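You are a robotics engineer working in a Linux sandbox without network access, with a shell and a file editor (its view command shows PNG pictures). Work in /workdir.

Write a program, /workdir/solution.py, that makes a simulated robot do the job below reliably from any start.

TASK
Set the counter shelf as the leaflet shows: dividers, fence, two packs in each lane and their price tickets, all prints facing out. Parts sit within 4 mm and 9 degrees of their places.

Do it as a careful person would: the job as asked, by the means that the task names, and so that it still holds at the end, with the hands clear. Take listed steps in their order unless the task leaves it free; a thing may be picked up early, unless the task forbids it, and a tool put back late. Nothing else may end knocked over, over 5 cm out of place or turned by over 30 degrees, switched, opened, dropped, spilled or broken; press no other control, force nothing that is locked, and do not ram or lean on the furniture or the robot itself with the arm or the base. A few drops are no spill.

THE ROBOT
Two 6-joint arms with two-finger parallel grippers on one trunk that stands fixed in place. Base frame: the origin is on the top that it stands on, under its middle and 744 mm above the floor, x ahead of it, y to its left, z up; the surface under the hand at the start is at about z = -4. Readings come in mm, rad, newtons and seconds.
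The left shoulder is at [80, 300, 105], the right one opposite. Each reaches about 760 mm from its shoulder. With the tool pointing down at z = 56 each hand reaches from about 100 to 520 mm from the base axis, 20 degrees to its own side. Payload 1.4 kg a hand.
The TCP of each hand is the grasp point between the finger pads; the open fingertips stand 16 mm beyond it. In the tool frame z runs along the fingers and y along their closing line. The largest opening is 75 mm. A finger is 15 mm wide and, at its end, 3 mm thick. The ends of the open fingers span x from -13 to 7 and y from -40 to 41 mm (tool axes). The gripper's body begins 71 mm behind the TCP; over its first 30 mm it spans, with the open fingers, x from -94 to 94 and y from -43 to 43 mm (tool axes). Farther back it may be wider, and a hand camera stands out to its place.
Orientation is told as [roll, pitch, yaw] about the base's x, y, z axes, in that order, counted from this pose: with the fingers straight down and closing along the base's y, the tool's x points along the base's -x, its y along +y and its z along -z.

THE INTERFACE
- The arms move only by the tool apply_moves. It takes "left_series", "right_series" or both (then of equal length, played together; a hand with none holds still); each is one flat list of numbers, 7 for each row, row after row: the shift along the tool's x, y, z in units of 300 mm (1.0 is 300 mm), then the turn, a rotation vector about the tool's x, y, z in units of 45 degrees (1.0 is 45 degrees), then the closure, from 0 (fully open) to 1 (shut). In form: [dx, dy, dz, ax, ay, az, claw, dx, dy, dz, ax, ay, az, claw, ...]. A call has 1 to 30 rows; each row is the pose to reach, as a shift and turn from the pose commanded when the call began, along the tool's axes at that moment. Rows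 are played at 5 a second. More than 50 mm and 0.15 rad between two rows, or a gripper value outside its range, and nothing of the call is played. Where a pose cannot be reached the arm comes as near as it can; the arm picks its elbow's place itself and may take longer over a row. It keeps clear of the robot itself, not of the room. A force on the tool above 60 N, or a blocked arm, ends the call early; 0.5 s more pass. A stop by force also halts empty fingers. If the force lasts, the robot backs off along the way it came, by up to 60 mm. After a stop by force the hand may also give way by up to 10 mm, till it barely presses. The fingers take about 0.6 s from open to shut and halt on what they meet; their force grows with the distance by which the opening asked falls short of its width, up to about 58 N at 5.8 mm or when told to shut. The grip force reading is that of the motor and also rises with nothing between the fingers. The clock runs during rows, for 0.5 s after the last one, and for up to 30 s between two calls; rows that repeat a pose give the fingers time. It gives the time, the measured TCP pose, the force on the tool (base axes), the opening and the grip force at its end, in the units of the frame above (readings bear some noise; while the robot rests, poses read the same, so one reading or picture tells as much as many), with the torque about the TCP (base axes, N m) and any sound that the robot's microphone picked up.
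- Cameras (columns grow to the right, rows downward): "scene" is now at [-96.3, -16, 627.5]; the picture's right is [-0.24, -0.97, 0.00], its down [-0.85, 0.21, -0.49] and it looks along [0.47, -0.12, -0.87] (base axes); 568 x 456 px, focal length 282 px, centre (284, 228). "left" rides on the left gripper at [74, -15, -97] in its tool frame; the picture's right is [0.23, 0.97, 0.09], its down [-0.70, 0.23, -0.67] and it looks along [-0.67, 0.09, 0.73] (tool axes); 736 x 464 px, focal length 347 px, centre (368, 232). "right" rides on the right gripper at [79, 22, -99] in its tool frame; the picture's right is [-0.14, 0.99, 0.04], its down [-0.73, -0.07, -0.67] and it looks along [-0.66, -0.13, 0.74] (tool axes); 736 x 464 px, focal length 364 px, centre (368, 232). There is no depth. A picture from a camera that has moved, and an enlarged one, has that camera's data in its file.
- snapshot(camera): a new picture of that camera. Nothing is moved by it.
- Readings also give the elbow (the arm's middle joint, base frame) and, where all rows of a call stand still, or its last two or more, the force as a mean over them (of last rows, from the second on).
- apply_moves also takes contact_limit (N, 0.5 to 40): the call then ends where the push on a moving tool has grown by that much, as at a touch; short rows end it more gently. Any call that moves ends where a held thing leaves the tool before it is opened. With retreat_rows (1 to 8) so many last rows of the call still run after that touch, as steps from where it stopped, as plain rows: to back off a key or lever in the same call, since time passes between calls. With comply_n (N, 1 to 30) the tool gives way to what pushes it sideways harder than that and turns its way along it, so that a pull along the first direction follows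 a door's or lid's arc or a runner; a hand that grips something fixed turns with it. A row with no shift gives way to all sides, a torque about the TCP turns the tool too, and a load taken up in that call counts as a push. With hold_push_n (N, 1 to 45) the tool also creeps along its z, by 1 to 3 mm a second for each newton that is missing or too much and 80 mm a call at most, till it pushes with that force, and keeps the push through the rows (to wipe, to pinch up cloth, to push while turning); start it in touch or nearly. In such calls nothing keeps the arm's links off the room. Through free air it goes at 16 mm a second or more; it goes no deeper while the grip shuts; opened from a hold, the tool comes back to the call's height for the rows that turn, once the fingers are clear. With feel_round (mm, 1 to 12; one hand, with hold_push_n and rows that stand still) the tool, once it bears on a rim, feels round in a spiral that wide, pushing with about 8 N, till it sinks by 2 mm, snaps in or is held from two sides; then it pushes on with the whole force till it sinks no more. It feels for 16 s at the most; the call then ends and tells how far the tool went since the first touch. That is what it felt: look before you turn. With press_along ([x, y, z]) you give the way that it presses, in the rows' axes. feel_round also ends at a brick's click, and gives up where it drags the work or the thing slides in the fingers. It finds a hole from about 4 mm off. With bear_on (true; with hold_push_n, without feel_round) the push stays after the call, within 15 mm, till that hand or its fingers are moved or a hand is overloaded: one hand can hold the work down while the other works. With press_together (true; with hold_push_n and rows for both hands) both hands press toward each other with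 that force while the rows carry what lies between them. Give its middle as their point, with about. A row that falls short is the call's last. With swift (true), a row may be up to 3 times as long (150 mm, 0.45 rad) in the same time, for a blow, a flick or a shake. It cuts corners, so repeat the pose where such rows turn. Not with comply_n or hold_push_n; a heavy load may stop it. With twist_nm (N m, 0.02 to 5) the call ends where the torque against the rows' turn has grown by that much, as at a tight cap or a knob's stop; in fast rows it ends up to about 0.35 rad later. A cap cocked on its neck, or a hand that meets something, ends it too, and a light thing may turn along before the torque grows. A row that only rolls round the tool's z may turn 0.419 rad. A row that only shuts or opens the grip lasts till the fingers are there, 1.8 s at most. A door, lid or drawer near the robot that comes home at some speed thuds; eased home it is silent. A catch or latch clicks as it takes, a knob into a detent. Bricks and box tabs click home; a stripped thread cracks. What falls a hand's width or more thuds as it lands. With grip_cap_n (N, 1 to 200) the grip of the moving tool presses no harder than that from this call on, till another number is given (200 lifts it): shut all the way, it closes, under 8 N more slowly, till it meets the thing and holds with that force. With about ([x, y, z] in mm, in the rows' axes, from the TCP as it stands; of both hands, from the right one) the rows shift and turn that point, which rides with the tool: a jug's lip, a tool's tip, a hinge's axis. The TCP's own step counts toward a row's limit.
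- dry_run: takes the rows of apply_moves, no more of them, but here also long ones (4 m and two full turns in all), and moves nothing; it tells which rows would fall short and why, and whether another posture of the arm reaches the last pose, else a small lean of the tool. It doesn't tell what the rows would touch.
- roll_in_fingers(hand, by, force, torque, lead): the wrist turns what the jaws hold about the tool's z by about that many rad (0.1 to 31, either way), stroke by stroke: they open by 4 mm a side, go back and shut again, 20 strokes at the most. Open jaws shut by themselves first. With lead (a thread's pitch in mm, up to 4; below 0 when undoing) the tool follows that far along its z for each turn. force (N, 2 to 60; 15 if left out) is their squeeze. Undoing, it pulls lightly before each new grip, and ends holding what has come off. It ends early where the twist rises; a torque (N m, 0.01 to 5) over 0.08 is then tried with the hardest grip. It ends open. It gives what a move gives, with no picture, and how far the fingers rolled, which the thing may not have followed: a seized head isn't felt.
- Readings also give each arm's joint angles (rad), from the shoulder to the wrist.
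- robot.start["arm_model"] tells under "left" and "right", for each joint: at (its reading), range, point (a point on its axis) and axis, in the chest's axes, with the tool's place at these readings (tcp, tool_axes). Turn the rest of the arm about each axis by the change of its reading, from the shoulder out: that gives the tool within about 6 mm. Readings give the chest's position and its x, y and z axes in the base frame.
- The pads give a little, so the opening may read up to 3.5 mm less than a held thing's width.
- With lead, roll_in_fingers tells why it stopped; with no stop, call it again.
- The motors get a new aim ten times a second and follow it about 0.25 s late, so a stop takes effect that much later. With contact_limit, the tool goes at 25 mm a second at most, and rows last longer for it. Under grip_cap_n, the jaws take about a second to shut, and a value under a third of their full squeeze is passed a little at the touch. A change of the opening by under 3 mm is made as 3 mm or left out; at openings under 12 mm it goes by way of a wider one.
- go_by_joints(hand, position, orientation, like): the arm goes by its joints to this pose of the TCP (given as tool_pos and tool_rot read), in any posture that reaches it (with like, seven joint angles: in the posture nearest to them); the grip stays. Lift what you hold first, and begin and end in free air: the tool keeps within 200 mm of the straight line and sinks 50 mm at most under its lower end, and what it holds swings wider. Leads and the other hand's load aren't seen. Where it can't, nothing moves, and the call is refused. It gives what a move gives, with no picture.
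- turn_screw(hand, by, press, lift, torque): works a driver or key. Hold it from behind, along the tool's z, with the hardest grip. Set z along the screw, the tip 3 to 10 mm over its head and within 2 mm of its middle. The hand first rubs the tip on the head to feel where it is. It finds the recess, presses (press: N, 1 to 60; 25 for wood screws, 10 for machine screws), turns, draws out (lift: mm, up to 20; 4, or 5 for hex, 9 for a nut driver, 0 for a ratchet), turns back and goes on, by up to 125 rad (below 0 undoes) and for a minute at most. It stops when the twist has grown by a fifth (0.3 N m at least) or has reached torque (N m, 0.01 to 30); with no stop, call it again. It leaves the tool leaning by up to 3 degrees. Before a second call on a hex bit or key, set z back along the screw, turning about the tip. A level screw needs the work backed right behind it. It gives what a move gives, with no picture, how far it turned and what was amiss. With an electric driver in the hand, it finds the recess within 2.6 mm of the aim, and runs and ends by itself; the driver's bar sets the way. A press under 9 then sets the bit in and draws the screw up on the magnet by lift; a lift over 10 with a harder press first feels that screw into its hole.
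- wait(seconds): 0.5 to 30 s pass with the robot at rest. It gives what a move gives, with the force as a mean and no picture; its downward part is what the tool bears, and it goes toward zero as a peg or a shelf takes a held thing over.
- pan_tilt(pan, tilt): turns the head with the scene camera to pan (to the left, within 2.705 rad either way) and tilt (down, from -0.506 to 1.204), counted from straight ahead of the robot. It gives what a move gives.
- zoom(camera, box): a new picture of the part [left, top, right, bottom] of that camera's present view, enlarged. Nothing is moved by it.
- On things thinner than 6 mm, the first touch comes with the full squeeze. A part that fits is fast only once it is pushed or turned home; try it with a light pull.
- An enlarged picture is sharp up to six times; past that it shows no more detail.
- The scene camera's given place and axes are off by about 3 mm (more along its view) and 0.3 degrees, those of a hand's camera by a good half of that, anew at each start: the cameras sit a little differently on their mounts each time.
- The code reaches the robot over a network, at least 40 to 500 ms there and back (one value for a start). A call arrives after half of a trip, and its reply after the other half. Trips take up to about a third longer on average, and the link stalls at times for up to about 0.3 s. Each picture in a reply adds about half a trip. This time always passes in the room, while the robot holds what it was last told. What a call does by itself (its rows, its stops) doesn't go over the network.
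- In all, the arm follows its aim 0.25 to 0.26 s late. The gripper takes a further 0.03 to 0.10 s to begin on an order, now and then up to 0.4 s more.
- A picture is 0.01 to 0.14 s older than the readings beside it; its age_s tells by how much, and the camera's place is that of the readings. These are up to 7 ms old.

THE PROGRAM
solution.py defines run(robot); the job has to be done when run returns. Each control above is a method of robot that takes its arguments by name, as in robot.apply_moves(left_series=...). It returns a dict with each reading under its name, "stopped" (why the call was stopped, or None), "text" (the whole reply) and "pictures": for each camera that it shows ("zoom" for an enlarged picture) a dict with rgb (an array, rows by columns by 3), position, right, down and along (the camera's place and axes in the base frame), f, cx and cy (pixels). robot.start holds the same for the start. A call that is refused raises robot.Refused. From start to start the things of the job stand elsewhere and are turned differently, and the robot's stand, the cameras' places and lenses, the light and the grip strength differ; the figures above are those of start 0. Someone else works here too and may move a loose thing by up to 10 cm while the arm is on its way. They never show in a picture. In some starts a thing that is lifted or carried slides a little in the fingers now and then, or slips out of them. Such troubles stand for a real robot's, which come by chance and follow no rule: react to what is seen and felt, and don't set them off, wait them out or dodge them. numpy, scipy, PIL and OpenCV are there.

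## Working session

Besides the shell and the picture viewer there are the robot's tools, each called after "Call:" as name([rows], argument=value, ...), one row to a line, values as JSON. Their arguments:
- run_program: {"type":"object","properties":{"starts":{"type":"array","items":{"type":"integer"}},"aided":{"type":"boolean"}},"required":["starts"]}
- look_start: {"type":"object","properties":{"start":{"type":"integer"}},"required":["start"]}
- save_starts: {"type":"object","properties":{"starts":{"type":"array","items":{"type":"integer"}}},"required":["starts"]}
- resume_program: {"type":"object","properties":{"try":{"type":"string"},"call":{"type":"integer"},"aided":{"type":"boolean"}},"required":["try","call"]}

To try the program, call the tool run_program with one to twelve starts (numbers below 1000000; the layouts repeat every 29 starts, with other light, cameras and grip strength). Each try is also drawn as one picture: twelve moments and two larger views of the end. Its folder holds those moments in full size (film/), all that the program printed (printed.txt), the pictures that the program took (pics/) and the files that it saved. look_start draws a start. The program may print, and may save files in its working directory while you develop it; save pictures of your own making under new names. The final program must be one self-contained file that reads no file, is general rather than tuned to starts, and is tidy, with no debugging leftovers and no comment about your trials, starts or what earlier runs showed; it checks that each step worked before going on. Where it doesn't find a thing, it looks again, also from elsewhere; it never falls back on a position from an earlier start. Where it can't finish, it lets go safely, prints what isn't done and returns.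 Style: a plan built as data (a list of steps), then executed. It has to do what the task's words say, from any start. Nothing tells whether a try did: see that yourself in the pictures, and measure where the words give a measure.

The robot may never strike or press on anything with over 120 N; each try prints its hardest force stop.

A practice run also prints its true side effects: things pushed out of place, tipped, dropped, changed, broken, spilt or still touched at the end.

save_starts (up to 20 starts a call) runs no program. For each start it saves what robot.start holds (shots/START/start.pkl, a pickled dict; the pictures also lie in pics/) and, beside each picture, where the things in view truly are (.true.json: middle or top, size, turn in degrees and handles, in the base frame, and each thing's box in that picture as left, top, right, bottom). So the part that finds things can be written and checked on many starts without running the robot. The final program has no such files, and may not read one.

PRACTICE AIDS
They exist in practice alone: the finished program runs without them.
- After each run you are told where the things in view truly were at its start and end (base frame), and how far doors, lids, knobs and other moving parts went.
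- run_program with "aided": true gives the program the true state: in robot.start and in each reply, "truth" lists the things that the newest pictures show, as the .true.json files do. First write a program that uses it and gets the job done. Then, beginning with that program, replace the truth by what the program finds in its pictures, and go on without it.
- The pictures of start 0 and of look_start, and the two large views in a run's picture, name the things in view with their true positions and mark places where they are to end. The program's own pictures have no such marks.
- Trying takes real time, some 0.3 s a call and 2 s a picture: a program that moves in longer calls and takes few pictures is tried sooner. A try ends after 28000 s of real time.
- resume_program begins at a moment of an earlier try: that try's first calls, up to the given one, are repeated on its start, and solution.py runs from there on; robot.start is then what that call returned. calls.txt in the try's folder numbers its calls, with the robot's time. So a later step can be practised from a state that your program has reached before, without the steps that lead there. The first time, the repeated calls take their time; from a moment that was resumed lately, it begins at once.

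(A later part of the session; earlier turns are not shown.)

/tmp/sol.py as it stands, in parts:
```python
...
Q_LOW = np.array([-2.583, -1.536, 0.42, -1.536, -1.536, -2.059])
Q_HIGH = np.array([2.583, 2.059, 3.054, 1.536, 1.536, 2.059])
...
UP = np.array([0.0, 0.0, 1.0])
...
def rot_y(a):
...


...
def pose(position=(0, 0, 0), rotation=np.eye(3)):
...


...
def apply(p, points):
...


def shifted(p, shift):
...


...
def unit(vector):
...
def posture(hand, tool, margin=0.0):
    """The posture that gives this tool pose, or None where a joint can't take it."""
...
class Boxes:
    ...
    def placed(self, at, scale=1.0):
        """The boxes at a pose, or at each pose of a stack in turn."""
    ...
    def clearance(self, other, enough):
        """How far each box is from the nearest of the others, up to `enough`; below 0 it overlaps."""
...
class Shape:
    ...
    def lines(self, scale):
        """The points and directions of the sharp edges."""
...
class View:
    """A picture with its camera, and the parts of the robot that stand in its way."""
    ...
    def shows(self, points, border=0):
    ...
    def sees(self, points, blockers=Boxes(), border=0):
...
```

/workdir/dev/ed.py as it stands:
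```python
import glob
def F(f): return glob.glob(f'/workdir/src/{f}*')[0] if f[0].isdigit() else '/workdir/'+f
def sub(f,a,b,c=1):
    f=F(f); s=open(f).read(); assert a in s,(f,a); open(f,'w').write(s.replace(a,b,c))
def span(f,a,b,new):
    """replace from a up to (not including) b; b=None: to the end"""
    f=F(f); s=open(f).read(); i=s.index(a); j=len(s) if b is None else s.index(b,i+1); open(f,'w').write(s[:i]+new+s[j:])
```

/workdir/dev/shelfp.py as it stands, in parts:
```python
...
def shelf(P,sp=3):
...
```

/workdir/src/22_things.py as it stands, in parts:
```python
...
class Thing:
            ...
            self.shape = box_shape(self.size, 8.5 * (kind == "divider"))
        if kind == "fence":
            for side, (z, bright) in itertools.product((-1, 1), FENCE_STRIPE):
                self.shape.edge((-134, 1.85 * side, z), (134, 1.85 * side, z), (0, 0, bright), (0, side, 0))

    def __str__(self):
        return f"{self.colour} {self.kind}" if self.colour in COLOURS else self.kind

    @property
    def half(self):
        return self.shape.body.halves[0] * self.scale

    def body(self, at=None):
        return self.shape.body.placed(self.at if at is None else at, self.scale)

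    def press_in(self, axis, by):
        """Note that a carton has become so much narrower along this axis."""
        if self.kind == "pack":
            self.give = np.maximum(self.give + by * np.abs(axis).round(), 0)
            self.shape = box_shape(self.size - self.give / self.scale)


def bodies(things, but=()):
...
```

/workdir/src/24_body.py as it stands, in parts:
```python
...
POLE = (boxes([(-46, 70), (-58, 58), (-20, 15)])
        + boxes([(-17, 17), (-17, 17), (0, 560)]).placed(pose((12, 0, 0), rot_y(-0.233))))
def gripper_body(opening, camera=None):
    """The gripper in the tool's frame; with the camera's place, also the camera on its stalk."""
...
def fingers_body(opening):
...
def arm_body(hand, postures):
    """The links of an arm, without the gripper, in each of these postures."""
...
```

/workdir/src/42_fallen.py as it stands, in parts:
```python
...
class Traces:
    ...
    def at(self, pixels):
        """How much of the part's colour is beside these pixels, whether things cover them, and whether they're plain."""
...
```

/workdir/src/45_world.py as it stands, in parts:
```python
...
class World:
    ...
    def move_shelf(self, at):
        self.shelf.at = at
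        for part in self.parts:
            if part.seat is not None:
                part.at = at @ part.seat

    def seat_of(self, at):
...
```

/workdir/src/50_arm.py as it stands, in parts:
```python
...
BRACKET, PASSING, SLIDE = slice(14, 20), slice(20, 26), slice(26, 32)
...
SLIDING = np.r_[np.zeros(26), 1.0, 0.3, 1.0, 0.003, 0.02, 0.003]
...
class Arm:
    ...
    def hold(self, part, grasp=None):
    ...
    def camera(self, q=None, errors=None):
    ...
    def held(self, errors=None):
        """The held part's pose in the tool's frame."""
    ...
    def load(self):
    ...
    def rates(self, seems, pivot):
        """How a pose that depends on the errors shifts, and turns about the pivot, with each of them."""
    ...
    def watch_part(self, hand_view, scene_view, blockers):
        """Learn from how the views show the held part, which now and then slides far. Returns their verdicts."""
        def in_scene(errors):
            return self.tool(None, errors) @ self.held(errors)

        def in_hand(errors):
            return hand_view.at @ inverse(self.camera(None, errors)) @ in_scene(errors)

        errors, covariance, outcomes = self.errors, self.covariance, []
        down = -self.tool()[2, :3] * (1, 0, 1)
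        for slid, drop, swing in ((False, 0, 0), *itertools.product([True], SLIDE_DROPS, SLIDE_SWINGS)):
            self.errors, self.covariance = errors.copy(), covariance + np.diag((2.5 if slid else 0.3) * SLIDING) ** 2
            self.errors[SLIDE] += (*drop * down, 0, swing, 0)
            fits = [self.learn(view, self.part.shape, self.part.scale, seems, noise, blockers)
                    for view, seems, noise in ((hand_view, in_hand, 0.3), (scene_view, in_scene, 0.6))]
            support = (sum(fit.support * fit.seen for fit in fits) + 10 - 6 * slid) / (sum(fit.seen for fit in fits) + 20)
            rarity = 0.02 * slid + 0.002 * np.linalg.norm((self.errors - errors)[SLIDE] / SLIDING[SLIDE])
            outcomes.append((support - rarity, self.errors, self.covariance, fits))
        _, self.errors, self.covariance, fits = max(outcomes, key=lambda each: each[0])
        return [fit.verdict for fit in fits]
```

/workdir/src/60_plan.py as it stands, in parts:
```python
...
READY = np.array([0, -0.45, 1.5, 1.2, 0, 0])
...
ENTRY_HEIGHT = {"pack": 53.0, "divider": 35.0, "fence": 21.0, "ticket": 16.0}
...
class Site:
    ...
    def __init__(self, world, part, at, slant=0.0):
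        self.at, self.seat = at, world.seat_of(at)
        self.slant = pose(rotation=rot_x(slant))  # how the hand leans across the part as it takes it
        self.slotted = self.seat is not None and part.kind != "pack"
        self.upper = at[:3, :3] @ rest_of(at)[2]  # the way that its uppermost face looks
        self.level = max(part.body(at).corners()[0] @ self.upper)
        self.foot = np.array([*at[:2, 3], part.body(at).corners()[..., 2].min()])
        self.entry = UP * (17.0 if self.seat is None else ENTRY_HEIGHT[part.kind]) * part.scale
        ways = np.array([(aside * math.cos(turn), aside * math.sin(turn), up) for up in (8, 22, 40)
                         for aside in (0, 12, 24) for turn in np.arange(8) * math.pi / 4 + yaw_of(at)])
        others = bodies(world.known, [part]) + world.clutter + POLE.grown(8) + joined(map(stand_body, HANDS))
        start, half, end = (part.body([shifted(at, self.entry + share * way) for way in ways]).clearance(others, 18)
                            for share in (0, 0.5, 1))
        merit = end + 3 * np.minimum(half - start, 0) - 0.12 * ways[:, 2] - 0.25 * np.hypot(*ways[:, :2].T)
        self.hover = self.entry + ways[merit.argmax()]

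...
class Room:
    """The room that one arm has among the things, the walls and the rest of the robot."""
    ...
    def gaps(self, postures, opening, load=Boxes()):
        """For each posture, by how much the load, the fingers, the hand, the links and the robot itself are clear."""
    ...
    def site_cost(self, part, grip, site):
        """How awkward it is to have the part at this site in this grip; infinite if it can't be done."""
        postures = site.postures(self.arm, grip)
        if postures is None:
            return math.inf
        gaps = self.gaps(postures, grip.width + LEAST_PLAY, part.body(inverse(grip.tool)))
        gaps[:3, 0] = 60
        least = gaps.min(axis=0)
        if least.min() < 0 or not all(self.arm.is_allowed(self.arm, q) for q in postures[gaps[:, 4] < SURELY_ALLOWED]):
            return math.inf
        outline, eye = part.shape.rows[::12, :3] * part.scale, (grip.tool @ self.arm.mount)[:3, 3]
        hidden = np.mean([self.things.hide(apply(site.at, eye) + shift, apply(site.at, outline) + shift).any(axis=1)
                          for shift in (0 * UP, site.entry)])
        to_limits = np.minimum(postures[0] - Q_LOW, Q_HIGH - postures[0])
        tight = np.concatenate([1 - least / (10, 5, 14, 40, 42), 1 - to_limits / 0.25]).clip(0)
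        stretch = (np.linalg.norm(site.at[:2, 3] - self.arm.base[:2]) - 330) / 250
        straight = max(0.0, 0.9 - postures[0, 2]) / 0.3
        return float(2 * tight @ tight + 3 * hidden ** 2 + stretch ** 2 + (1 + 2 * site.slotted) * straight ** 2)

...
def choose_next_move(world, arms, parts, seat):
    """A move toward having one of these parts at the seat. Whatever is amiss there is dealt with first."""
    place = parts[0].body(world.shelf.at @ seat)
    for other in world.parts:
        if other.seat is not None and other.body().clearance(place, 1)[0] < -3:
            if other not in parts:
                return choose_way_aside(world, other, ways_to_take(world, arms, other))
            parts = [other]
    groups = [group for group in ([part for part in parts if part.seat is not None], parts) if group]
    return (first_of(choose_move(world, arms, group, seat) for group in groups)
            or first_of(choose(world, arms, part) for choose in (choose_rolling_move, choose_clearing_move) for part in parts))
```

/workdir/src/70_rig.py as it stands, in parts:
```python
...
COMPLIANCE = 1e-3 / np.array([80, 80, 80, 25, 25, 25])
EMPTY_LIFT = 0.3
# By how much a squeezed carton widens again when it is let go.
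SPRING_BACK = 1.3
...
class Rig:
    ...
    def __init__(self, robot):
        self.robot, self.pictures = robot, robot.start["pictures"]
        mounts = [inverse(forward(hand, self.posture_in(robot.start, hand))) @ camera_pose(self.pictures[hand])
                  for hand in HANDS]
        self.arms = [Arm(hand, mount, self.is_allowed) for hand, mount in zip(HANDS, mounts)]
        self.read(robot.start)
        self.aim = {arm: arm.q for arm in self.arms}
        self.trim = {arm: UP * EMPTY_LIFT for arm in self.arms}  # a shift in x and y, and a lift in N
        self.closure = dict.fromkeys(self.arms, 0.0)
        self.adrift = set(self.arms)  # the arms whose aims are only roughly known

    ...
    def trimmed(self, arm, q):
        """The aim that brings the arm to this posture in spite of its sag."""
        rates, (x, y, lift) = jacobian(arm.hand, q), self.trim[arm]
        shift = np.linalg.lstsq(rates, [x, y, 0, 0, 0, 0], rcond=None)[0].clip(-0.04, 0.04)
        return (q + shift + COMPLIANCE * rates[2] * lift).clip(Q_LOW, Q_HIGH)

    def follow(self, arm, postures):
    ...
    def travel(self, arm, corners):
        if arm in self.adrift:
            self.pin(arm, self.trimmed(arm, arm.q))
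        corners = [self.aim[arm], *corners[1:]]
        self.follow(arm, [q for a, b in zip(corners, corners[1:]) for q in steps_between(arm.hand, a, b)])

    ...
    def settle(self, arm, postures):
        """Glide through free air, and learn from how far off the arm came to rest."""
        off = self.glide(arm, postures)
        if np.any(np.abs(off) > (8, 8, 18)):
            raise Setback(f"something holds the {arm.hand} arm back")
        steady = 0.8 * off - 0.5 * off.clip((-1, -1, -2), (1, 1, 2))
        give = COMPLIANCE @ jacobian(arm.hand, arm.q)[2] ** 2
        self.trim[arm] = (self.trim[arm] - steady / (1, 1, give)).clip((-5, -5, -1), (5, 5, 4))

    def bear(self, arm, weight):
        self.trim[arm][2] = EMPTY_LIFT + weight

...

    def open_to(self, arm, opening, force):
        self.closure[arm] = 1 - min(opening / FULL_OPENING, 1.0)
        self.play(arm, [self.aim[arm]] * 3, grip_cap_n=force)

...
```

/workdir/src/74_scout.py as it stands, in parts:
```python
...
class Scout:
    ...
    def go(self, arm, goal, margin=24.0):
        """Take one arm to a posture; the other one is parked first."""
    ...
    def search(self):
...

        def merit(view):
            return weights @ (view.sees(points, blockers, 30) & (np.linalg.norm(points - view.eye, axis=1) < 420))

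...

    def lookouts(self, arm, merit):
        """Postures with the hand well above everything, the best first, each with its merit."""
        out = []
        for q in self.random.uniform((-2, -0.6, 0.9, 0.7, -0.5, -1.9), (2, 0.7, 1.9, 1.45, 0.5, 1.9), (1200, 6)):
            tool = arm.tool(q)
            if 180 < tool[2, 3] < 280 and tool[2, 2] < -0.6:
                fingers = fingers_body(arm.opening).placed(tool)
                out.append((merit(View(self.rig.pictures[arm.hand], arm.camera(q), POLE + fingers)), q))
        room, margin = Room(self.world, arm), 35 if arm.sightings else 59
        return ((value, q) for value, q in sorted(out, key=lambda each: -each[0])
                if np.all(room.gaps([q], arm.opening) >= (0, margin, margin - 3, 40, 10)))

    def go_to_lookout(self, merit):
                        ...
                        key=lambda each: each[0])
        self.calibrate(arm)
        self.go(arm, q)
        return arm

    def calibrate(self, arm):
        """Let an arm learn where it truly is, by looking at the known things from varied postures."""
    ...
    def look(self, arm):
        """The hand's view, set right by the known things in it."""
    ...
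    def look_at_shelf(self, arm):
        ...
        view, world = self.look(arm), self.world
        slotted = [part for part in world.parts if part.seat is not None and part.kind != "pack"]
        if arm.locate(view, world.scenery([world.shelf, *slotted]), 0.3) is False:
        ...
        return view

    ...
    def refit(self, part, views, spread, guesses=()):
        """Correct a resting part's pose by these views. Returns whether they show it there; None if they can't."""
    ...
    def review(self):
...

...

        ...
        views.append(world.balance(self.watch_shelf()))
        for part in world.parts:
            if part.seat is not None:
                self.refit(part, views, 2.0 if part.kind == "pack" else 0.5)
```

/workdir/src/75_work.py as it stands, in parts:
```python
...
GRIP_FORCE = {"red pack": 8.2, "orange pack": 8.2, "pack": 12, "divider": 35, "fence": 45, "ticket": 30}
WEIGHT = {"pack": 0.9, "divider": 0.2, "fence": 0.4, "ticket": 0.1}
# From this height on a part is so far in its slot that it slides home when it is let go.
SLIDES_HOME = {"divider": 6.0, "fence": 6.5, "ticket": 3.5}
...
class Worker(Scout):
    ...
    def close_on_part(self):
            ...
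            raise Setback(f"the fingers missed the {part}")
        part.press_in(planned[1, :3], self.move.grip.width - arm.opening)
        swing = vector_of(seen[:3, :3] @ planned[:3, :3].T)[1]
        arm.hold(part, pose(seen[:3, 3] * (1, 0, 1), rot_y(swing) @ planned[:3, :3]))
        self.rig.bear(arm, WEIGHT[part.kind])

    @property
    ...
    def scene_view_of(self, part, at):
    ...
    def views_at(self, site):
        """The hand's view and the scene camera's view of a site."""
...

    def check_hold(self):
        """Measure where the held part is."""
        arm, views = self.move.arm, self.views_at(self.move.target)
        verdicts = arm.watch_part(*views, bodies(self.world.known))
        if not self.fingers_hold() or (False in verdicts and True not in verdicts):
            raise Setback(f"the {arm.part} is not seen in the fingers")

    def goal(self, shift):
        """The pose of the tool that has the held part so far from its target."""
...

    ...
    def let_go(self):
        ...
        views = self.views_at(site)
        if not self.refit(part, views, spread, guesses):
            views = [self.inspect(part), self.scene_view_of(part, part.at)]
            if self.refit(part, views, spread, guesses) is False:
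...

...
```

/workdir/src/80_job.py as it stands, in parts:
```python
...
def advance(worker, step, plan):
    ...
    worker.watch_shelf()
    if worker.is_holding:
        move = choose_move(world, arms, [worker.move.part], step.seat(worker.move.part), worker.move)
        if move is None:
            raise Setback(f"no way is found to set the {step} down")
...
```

```bash
cd /workdir && PYTHONPATH=dev python - <<'E'
from ed import *
# 1 trim
sub('70','''EMPTY_LIFT = 0.3
''','''# The lift, in N, that an arm needs with each kind of part in its hand.
LIFT = {None: 0.3, "pack": 1.2, "divider": 0.5, "fence": 0.7, "ticket": 0.4}
''')
sub('70','''        self.trim = {arm: UP * EMPTY_LIFT for arm in self.arms}  # a shift in x and y, and a lift in N
''','''        self.trim = {arm: np.zeros(3) for arm in self.arms}  # a learnt shift in x and y, and a further lift in N
''')
sub('70','''        return (q + shift + COMPLIANCE * rates[2] * lift).clip(Q_LOW, Q_HIGH)
''','''        return (q + shift + COMPLIANCE * rates[2] * (lift + LIFT[arm.part and arm.part.kind])).clip(Q_LOW, Q_HIGH)
''')
sub('70','''        if arm in self.adrift:
''','''        if arm in self.adrift or np.abs(self.trim[arm][:2]).max() > 2.5:
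            self.trim[arm] *= 0
''')
sub('70','''        if np.any(np.abs(off) > (8, 8, 18)):
''','''        if np.any(np.abs(off) > (8, 8, 18)):
            self.trim[arm] *= 0
            self.adrift.add(arm)
''')
span('70','    def bear(','    def open_to','''    def load(self, arm, part, grasp):
        """Note that the closed fingers hold this part."""
        part.press_in(grasp[1, :3], 2 * np.abs(grasp[1, :3]) @ part.half - arm.opening)
        arm.hold(part, grasp)
        self.trim[arm][2] = 0

    def unload(self, arm):
        arm.part.press_in(arm.grasp[1, :3], -SPRING_BACK)
        arm.hold(None)
        self.trim[arm][2] = 0

''')
sub('75','''WEIGHT = {"pack": 0.9, "divider": 0.2, "fence": 0.4, "ticket": 0.1}
''','')
sub('75','''        part.press_in(planned[1, :3], self.move.grip.width - arm.opening)
''','')
sub('75','''        arm.hold(part, pose(seen[:3, 3] * (1, 0, 1), rot_y(swing) @ planned[:3, :3]))
        self.rig.bear(arm, WEIGHT[part.kind])
''','''        self.rig.load(arm, part, pose(seen[:3, 3] * (1, 0, 1), rot_y(swing) @ planned[:3, :3]))
''')
# 2 closed fingers
sub('60','''        postures = site.postures(self.arm, grip)
        if postures is None:
            return math.inf
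''','''        postures, shut = site.postures(self.arm, grip), fingers_body(max(0, grip.width - 4))
        if postures is None or shut.placed(site.at @ grip.tool).clearance(self.things, 1).min() < 0:
            return math.inf
''')
# 5 entry
sub('60','''        self.entry = UP * (17.0 if self.seat is None else ENTRY_HEIGHT[part.kind]) * part.scale
''','''        self.entry = UP * (17.0 if self.seat is None else ENTRY_HEIGHT[part.kind]) * part.scale
        guides, astray = bodies((world.shelf, *world.seated), [part]), [(-6, -10, 0), (6, -10, 0)] @ world.shelf.at[:3, :3].T
        while self.seat is not None and part.body([shifted(at, self.entry + by) for by in astray]).clearance(guides, 2).min() < 2:
            self.entry += 3 * UP
''')
sub('45','''    @property
    def loose_plates''','''    @property
    def seated(self):
        return [part for part in self.parts if part.seat is not None]

    @property
    def loose_plates''')
sub('45','''        for part in self.parts:
            if part.seat is not None:
                part.at = at @ part.seat
''','''        for part in self.seated:
            part.at = at @ part.seat
''')
sub('74','''[part for part in world.parts if part.seat is not None and part.kind != "pack"]''','''[part for part in world.seated if part.kind != "pack"]''')
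sub('74','''        for part in world.parts:
            if part.seat is not None:
                self.refit(part, views, 2.0 if part.kind == "pack" else 0.5)''','''        for part in world.seated:
            self.refit(part, views, 2.0 if part.kind == "pack" else 0.5)''')
sub('60','''    for other in world.parts:
        if other.seat is not None and other.body().clearance(place, 1)[0] < -3:''','''    for other in world.seated:
        if other.body().clearance(place, 1)[0] < -3:''')
# 3 slide
span('50','            support = (sum(fit.support','        _, self.errors','''            shown = sum(fit.support * fit.seen for fit in fits)
            support = (shown + 10 - 6 * slid) / (sum(fit.seen for fit in fits) + 20)
            rarity = 0.02 * slid + 0.002 * np.linalg.norm((self.errors - errors)[SLIDE] / SLIDING[SLIDE])
            if not slid or shown > outcomes[0][1] + 4:
                outcomes.append((support - rarity, shown, self.errors, self.covariance, fits))
''')
sub('50','''        _, self.errors, self.covariance, fits = max''','''        *_, self.errors, self.covariance, fits = max''')
span('74','    def lookouts(','        self.calibrate(arm)','''    def view_from(self, arm, q):
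        """What the hand's camera would have in view in this posture."""
        return View(self.rig.pictures[arm.hand], arm.camera(q), POLE + fingers_body(arm.opening).placed(arm.tool(q)))

    def lookouts(self, arm, merit):
        """Postures with the hand well above everything, the best first, each with its merit."""
        postures = self.random.uniform((-2, -0.6, 0.9, 0.7, -0.5, -1.9), (2, 0.7, 1.9, 1.45, 0.5, 1.9), (1200, 6))
        out = [(merit(q), q) for q, tool in zip(postures, map(arm.tool, postures))
               if 180 < tool[2, 3] < 280 and tool[2, 2] < -0.6]
        room, margin = Room(self.world, arm), 35 if arm.sightings else 59
        return ((value, q) for value, q in sorted(out, key=lambda each: -each[0])
                if np.all(room.gaps([q], arm.opening, arm.load()) >= (30, margin, margin - 3, 40, 10)))

    def go_to_lookout(self, merit):
        """Take the arm that can have the best view to where it has it. Returns that arm."""
        def best_of(arm):
            return *next(self.lookouts(arm, lambda q: merit(self.view_from(arm, q))), (-1, READY)), arm

        _, q, arm = max(map(best_of, self.rig.arms), key=lambda each: each[0])
''')
sub('74','''        def merit(view):
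            return np.sum(view.shows(points, 50)''','''        def merit(q):
            view = self.view_from(arm, q)
            return np.sum(view.shows(points, 50)''')
sub('75','''    def check_hold(self):
        """Measure where the held part is."""
        arm, views = self.move.arm, self.views_at(self.move.target)
        verdicts = arm.watch_part(*views, bodies(self.world.known))
''','''    def check_hold(self, views=None):
        """Measure where the held part is."""
        arm = self.move.arm
        verdicts = arm.watch_part(*(views or self.views_at(self.move.target)), bodies(self.world.known))
''')
sub('75','''    def goal(self, shift):''','''    def show_part(self):
        """Hold the part up to the scene camera, and measure there how it sits in the fingers."""
        arm, part, scene = self.move.arm, self.move.part, View(self.rig.pictures["scene"], blockers=POLE)
        outline = apply(arm.held(), part.shape.lines(part.scale)[::4, :3])

        def merit(q):
            tool = arm.tool(q)
            body = arm_body(arm.hand, q) + gripper_body(arm.opening, arm.mount[:3, 3]).placed(tool)
            squareness = abs(unit(scene.eye - tool[:3, 3]) @ tool[:3, 1])
            return scene.sees(apply(tool, outline), body, 20).mean() * min(squareness, 0.6)

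        self.go(arm, next(self.lookouts(arm, merit), (0, READY))[1])
        self.check_hold([self.look(arm), self.scene_view_of(part, arm.tool() @ arm.held())])

    def goal(self, shift):''')
sub('75','''        if not self.refit(part, views, spread, guesses):
''','''        if not any(self.refit(part, some, spread, guesses) for some in (views, views[:1])):
''')
sub('80','''    if worker.is_holding:
        move =''','''    if worker.is_holding:
        worker.show_part()
        move =''')
E
grep -n "rig.bear\|WEIGHT\|EMPTY_LIFT\|lookouts(" src/*.py exp/e3[12].py exp/dbg.py dev/*.py
```

```text
src/74_scout.py:136:    def lookouts(self, arm, merit):
src/74_scout.py:148:            return *next(self.lookouts(arm, lambda q: merit(self.view_from(arm, q))), (-1, READY)), arm
src/74_scout.py:167:            good = [q for _, q in itertools.islice(self.lookouts(arm, merit), 1 + 10 * sightings)] or [READY]
src/75_work.py:129:        self.go(arm, next(self.lookouts(arm, merit), (0, READY))[1])
```

```bash
cd /workdir && ls && wc -l src/*.py && cat src/80_job.py
```

```text
dev
exp
pics
runs
shots
solution.py
src
start0
v
    12 src/00_head.py
   149 src/10_kin.py
   117 src/20_shapes.py
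   140 src/22_things.py
    58 src/24_body.py
   263 src/30_vision.py
   212 src/40_survey.py
   121 src/42_fallen.py
   189 src/45_world.py
   142 src/50_arm.py
   315 src/60_plan.py
   171 src/70_rig.py
   275 src/74_scout.py
   243 src/75_work.py
   136 src/80_job.py
  2543 total


# ---------------------------------------------------------------------------
# The plan
# ---------------------------------------------------------------------------

# How far off its place a part may seem: distance and angle, with room for the cameras' errors.
TOLERANCE = (3.0, math.radians(6))


@dataclass(eq=False)
class Step:
    """One part to be put at (x, y) of the shelf, turned by yaw."""
    stage: str
    kind: str
    colour: str
    x: float
    y: float
    yaw: float = 0.0

    def __str__(self):
        return f"{self.colour or ''} {self.kind}".strip()

    def seat(self, part):
        """The part's pose in the shelf's frame."""
        return pose(np.array([self.x, self.y, SEAT_LEVEL]) * part.scale + UP * part.half[2], rot_z(self.yaw))

    def met_by(self, part):
        return str(part) == str(self) and part.seat is not None and any(
            np.all(np.less(gap(part.seat @ turn, self.seat(part)), TOLERANCE)) for turn in part.likenesses)

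    def is_done(self, world):
        return any(map(self.met_by, world.parts))


def build_plan(lanes):
    """The leaflet's steps. In each row the low packs go first, so that the fingers find room beside the others."""
    lane_x = {colour: (lane - 1.5) * LANE_PITCH for lane, colour in enumerate(lanes)}
    plan = [Step("dividers", "divider", None, x, DIVIDER_Y, math.pi / 2) for x in (-LANE_PITCH, 0, LANE_PITCH)]
    plan += [Step("fence", "fence", None, 0, FENCE_Y)]
    for stage, y in (("back row", BACK_ROW_Y), ("front row", FRONT_ROW_Y)):
        plan += [Step(stage, "pack", colour, lane_x[colour], y) for colour in sorted(lanes, key=PACK_HEIGHT.get)]
    return plan + [Step("tickets", "ticket", colour, lane_x[colour], TICKET_Y) for colour in lanes]


def advance(worker, step, plan):
    """Make one move toward the step's end."""
    world, arms = worker.world, worker.rig.arms
    worker.watch_shelf()
    if worker.is_holding:
        worker.show_part()
        move = choose_move(world, arms, [worker.move.part], step.seat(worker.move.part), worker.move)
        if move is None:
            raise Setback(f"no way is found to set the {step} down")
        return worker.leave(move)
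    worker.watch_loose_parts()
    for part in world.missing:
        if part.last is not None:
            worker.hunt(part)
    parts = [part for part in world.parts if str(part) == str(step) and not any(each.met_by(part) for each in plan)]
    if all(part.at is None for part in parts) or world.missing != worker.given_up:
        worker.survey()
    parts = [part for part in parts if part.at is not None]
    if not parts:
        raise Setback(f"no {step} is to be seen")
    for part in parts:
        worker.check_facing(part)
    move = choose_next_move(world, arms, parts, step.seat(parts[0]))
    if move is None:
        raise Setback(f"no way is found to bring the {step} to its place")
    if move.arm.sightings < ENOUGH_SIGHTINGS:
        return worker.calibrate(move.arm)
    worker.take(move)
    worker.watch_shelf()
    return worker.leave(move)


def put_aside(worker):
    """Stand the held part on a free spot of the table."""
    move = choose_way_aside(worker.world, worker.move.part, worker.move.present_hold(worker.world))
    if move is None:
        raise Setback(f"no spot is found for the {worker.move.part}")
    worker.leave(move)


def persist(worker, is_done, action, *arguments):
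    """Repeat an action till its end is reached, or it has met too many setbacks."""
    setbacks = 0
    for _ in range(12):
        if is_done() or setbacks >= 5:
            break
        try:
            action(*arguments)
        except Setback as setback:
            print(f"Setback: {setback}.")
            setbacks += 1
            worker.back_off()
    return is_done()


def work_at(worker, step, plan):
    """Returns whether the hands are free afterwards."""
    persist(worker, lambda: step.is_done(worker.world), advance, worker, step, plan)
    return any(persist(worker, lambda: not worker.is_holding, action, worker) for action in (put_aside, Worker.lay_down))


def carry_out(worker, stage, plan):
    """Do a stage's steps and check them; what is amiss gets another turn. Returns whether the hands are free."""
    for _ in range(3):
        if all(step.is_done(worker.world) for step in stage):
            break
        if not all(work_at(worker, step, plan) for step in stage):
            return False
        with suppress(Setback):
            worker.review()
    return True


def run(robot):
    worker = Worker(robot)
    world = worker.world
    for arm in worker.rig.arms:
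        with suppress(Setback):
            worker.rig.wake(arm)
    if not persist(worker, lambda: world.lanes, worker.survey):
        print("Not done: the shelf and its leaflet were not found, so nothing was moved.")
        return
    plan = build_plan(world.lanes)
    stages = [list(stage) for _, stage in itertools.groupby(plan, key=lambda step: step.stage)]
    for stage in 2 * stages:  # the second round mends what a later step has disturbed
        if not carry_out(worker, stage, plan):
            break
    with suppress(Setback):
        worker.park()
    undone = [f"{step} ({step.stage})" for step in plan if not step.is_done(world)]
    print(f"Not done: {', '.join(undone)}." if undone else "The shelf is set as the leaflet shows.")
```

```bash
cd /workdir && cat src/75_work.py
```

```text
# ---------------------------------------------------------------------------
# Taking and placing
# ---------------------------------------------------------------------------

# The red and the orange packs are light cartons that dent easily. Below 8 N the fingers close unevenly.
GRIP_FORCE = {"red pack": 8.2, "orange pack": 8.2, "pack": 12, "divider": 35, "fence": 45, "ticket": 30}
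# From this height on a part is so far in its slot that it slides home when it is let go.
SLIDES_HOME = {"divider": 6.0, "fence": 6.5, "ticket": 3.5}
# Where to aim, along and across a part, at each try to set it down.
AIMS = np.array([(0, 0, 0), (0, 0, 0), (0, 1.2, 0), (0, -1.2, 0), (1.8, 0, 0), (-1.8, 0, 0)])


class Worker(Scout):
    """Carries out moves."""

    def __init__(self, robot):
        super().__init__(robot)
        self.move = None
        self.way_out = None  # the shift that frees the hand, while it is among things

    @property
    def is_holding(self):
        return any(arm.part for arm in self.rig.arms)

    def postures(self, site):
        postures = site.postures(self.move.arm, self.move.grip, margin=0.02, lean=0.1)
        if postures is None:
            raise Setback(f"the {self.move.arm.hand} arm can't reach")
        return postures

    def open_to(self, opening):
        part = self.move.part
        self.rig.open_to(self.move.arm, opening, GRIP_FORCE.get(str(part), GRIP_FORCE[part.kind]))

    def open_at(self, site):
        """Open the fingers as far as the room at this site allows."""
        arm, width = self.move.arm, self.move.grip.width
        space = Room(self.world, arm, [self.move.part]).gaps(self.postures(site)[:2], width + LEAST_PLAY)[:, 1].min()
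        self.open_to(width + np.clip(space + LEAST_PLAY / 2, LEAST_PLAY, MOST_PLAY))

    def fingers_hold(self):
        arm, width = self.move.arm, self.move.grip.width
        return arm.grip_force > 1.5 and max(1.5, width - 6) < arm.opening < width + 3

    def find_again(self, spread):
        """Check that the part to be taken is where the move has it."""
        arm, part, planned = self.move.arm, self.move.part, self.move.part.at
        view = self.look(arm)
        if (not self.refit(part, [view], spread)
                and self.refit(part, [view, self.scene_view_of(part, planned)], spread) is False):
            self.world.lose(part)
            raise Setback(f"the {part} is not where it was")
        self.world.note_facing(view, [part])
        if gap(planned, part.at)[1] > 1:
            raise Setback(f"the {part} faces the other way")

    def take(self, move):
        """Go to a part, close in on it by the hand's camera, grip it and lift it clear."""
        arm, part, grip = move.arm, move.part, move.grip
        self.move = move
        self.arrive(arm, self.postures(move.source)[1])
        self.open_at(move.source)
        self.find_again(3.5)
        self.way_out, aim = move.source.way_out(grip), grip.tool @ move.source.slant
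        for shift, across in ((move.source.way_out(grip, 6), 2), (0 * UP, 1.3)):
            for _ in range(3):
                self.rig.settle(arm, self.line(arm, shifted(part.at @ aim, shift), FINGERTIP, 4))
                self.find_again(1.5)
                off = np.abs((inverse(arm.tool()) @ shifted(part.at @ aim, shift))[:3, 3]) / (3, across, 2.5)
                if off.max() < 1:
                    break
            if off.max() > 3:
                raise Setback(f"the fingers don't get round the {part}")
        self.close_on_part()
        tool = arm.tool()
        self.rig.settle(arm, self.line(arm, shifted(tool, move.source.entry), self.foot, 3))
        self.rig.follow(arm, self.line(arm, shifted(tool, move.source.hover), self.foot, 8))
        self.way_out = None

    def close_on_part(self):
        """The fingers bring the part into their middle plane, and leave it as it lies in that plane."""
        arm, part, planned = self.move.arm, self.move.part, inverse(self.move.grip.tool)
        seen = inverse(arm.tool()) @ part.at
        if part.kind == "pack":
            self.open_to(self.move.grip.width + 3)  # from close by, the fingers meet the carton softly
        self.open_to(0)
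        self.world.put(part, None)
        if not self.fingers_hold():
            self.open_at(self.move.source)
            raise Setback(f"the fingers missed the {part}")
        swing = vector_of(seen[:3, :3] @ planned[:3, :3].T)[1]
        self.rig.load(arm, part, pose(seen[:3, 3] * (1, 0, 1), rot_y(swing) @ planned[:3, :3]))

    @property
    def foot(self):
        """The middle of the held part's underside, in the tool's frame."""
        return apply(self.move.arm.held(), -UP * self.move.part.half[2])

    def scene_view_of(self, part, at):
        return self.world.balance(self.rig.close_view(part.body(at).grown(70)))

    def views_at(self, site):
        """The hand's view and the scene camera's view of a site."""
        if site.seat is None:
            return [self.look(self.move.arm), self.scene_view_of(self.move.part, site.at)]
        scene = self.world.balance(self.watch_shelf())
        return [self.look_at_shelf(self.move.arm), scene]

    def check_hold(self, views=None):
        """Measure where the held part is."""
        arm = self.move.arm
        verdicts = arm.watch_part(*(views or self.views_at(self.move.target)), bodies(self.world.known))
        if not self.fingers_hold() or (False in verdicts and True not in verdicts):
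            raise Setback(f"the {arm.part} is not seen in the fingers")

    def show_part(self):
        """Hold the part up to the scene camera, and measure there how it sits in the fingers."""
        arm, part, scene = self.move.arm, self.move.part, View(self.rig.pictures["scene"], blockers=POLE)
        outline = apply(arm.held(), part.shape.lines(part.scale)[::4, :3])

        def merit(q):
            tool = arm.tool(q)
            body = arm_body(arm.hand, q) + gripper_body(arm.opening, arm.mount[:3, 3]).placed(tool)
            squareness = abs(unit(scene.eye - tool[:3, 3]) @ tool[:3, 1])
            return scene.sees(apply(tool, outline), body, 20).mean() * min(squareness, 0.6)

        self.go(arm, next(self.lookouts(arm, merit), (0, READY))[1])
        self.check_hold([self.look(arm), self.scene_view_of(part, arm.tool() @ arm.held())])

    def goal(self, shift):
        """The pose of the tool that has the held part so far from its target."""
        site = self.move.target
        at = site.at if site.seat is None else self.world.shelf.at @ site.seat
        return shifted(at @ inverse(self.move.arm.held()), shift)

    def misses(self, shift):
        """How far each corner of the held part's foot is off this goal: along, across and up."""
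        arm = self.move.arm
        corners = apply(arm.held(), SIGNS[::2] * arm.part.half)
        return (apply(arm.tool(), corners) - apply(self.goal(shift), corners)) @ self.move.target.at[:3, :3]

    def glide_to(self, shift):
        """Bring the held part so far from its target. Returns how far above that the hand stays."""
        return self.rig.glide(self.move.arm, self.line(self.move.arm, self.goal(shift), self.foot, 2.5))[2]

    def line_up(self, aside):
        arm, site = self.move.arm, self.move.target
        for _ in range(4):
            self.rig.settle(arm, self.line(arm, self.goal(site.entry + aside), self.foot, 4))
            self.check_hold()
            if np.all(np.abs(self.misses(site.entry + aside)) < ((1.3, 1.0, 4) if site.slotted else (2, 2, 5))):
                break
        self.way_out = site.entry

    def lower(self, aside, *depths):
        """Lower the held part till it bears, to each of these depths below its target in turn."""
        start = self.move.target.entry[2]
        for height in (*np.linspace(start, -depths[0], 2 + int(start / 11))[1:-1], *np.negative(depths)):
            lag = self.glide_to(height * UP + aside)
            if lag > 6 or (self.move.target.slotted and height + lag < 1.5):
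                break
        return height + lag

    def push_into_slot(self, aside):
        self.lower(aside, 1, 4)
        self.check_hold()
        return self.misses(0 * UP)[:, 2].max() < SLIDES_HOME[self.move.part.kind]

    def stand_on_table(self, aside):
        height = self.lower(aside, 1, 5, 9, 13)
        self.glide_to(height * UP + aside)
        return height < 10

    def stand_in_lane(self, aside):
        if self.lower(aside, -2) > 7:
            return False
        shift = aside + 2 * UP
        for _ in range(2):
            self.check_hold()
            for _ in range(5):
                off = self.move.target.at[:3, :3] @ self.misses(1.2 * UP).mean(axis=0)
                if np.linalg.norm(off[:2]) < 1 and off[2] < 2:
                    break
                shift = shift - 0.4 * off.clip(-2, 2)
                self.glide_to(shift)
        return np.all(np.abs(self.misses(0 * UP).mean(axis=0)) < (2, 2, 4.5))

    def leave(self, move):
        """Carry the held part to the move's target, set it down there, let go and see that it stays."""
        site, self.move = move.target, move
        set_down = self.push_into_slot if site.slotted else self.stand_on_table if site.seat is None else self.stand_in_lane
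        self.arrive(move.arm, self.postures(site)[3])
        self.check_hold()
        for aside in AIMS @ site.at[:3, :3].T:
            self.line_up(aside)
            if set_down(aside):
                return self.let_go()
        raise Setback(f"the {move.part} doesn't go into its place")

    def let_go(self):
        world, arm, part, site = self.world, self.move.arm, self.move.part, self.move.target
        tool, spread = arm.tool(), 0.7 if site.slotted else 1.5
        guesses = [self.goal(0 * UP) @ arm.held()] + site.slotted * [tool @ arm.held()]
        self.open_at(site)
        self.rig.unload(arm)
        world.put(part, guesses[0])
        self.way_out = None
        self.rig.glide(arm, self.line(arm, shifted(tool, site.way_out(self.move.grip)), FINGERTIP, 3))
        views = self.views_at(site)
        if not any(self.refit(part, some, spread, guesses) for some in (views, views[:1])):
            views = [self.inspect(part), self.scene_view_of(part, part.at)]
            if self.refit(part, views, spread, guesses) is False:
                world.put(part, None)
                raise Setback(f"the {part} didn't stay where it was put")
        world.note_facing(views[0], [part])

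    def lay_down(self):
        """Lower the held part till it bears on whatever is below, let go and withdraw."""
        arm = self.move.arm
        tool, part = arm.tool(), arm.part
        for depth in np.arange(10, tool[2, 3] - TABLE, 10):
            if self.rig.glide(arm, self.line(arm, shifted(tool, -UP * depth), FINGERTIP, 3))[2] > 6:
                break
        part.last = arm.tool() @ arm.held()
        self.open_to(self.move.grip.width + LEAST_PLAY)
        self.rig.unload(arm)
        self.rig.glide(arm, self.line(arm, shifted(arm.tool(), UP * 45), FINGERTIP, 3))

    def back_off(self):
        """After a setback, see whether the part is still held, and draw the hand out from among the things."""
        if self.move is None:
            return
        arm, way, self.way_out = self.move.arm, self.way_out, None
        self.move.part.failed_grips.append(self.move.grip)
        if arm.part and not self.fingers_hold():
            print(f"The {arm.part} has slipped out of the fingers.")
            arm.part.last = arm.tool() @ arm.held()
            self.rig.unload(arm)
        with suppress(Setback):
            if way is not None:
                self.rig.glide(arm, self.line(arm, shifted(arm.tool(), way), FINGERTIP, 3))
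```

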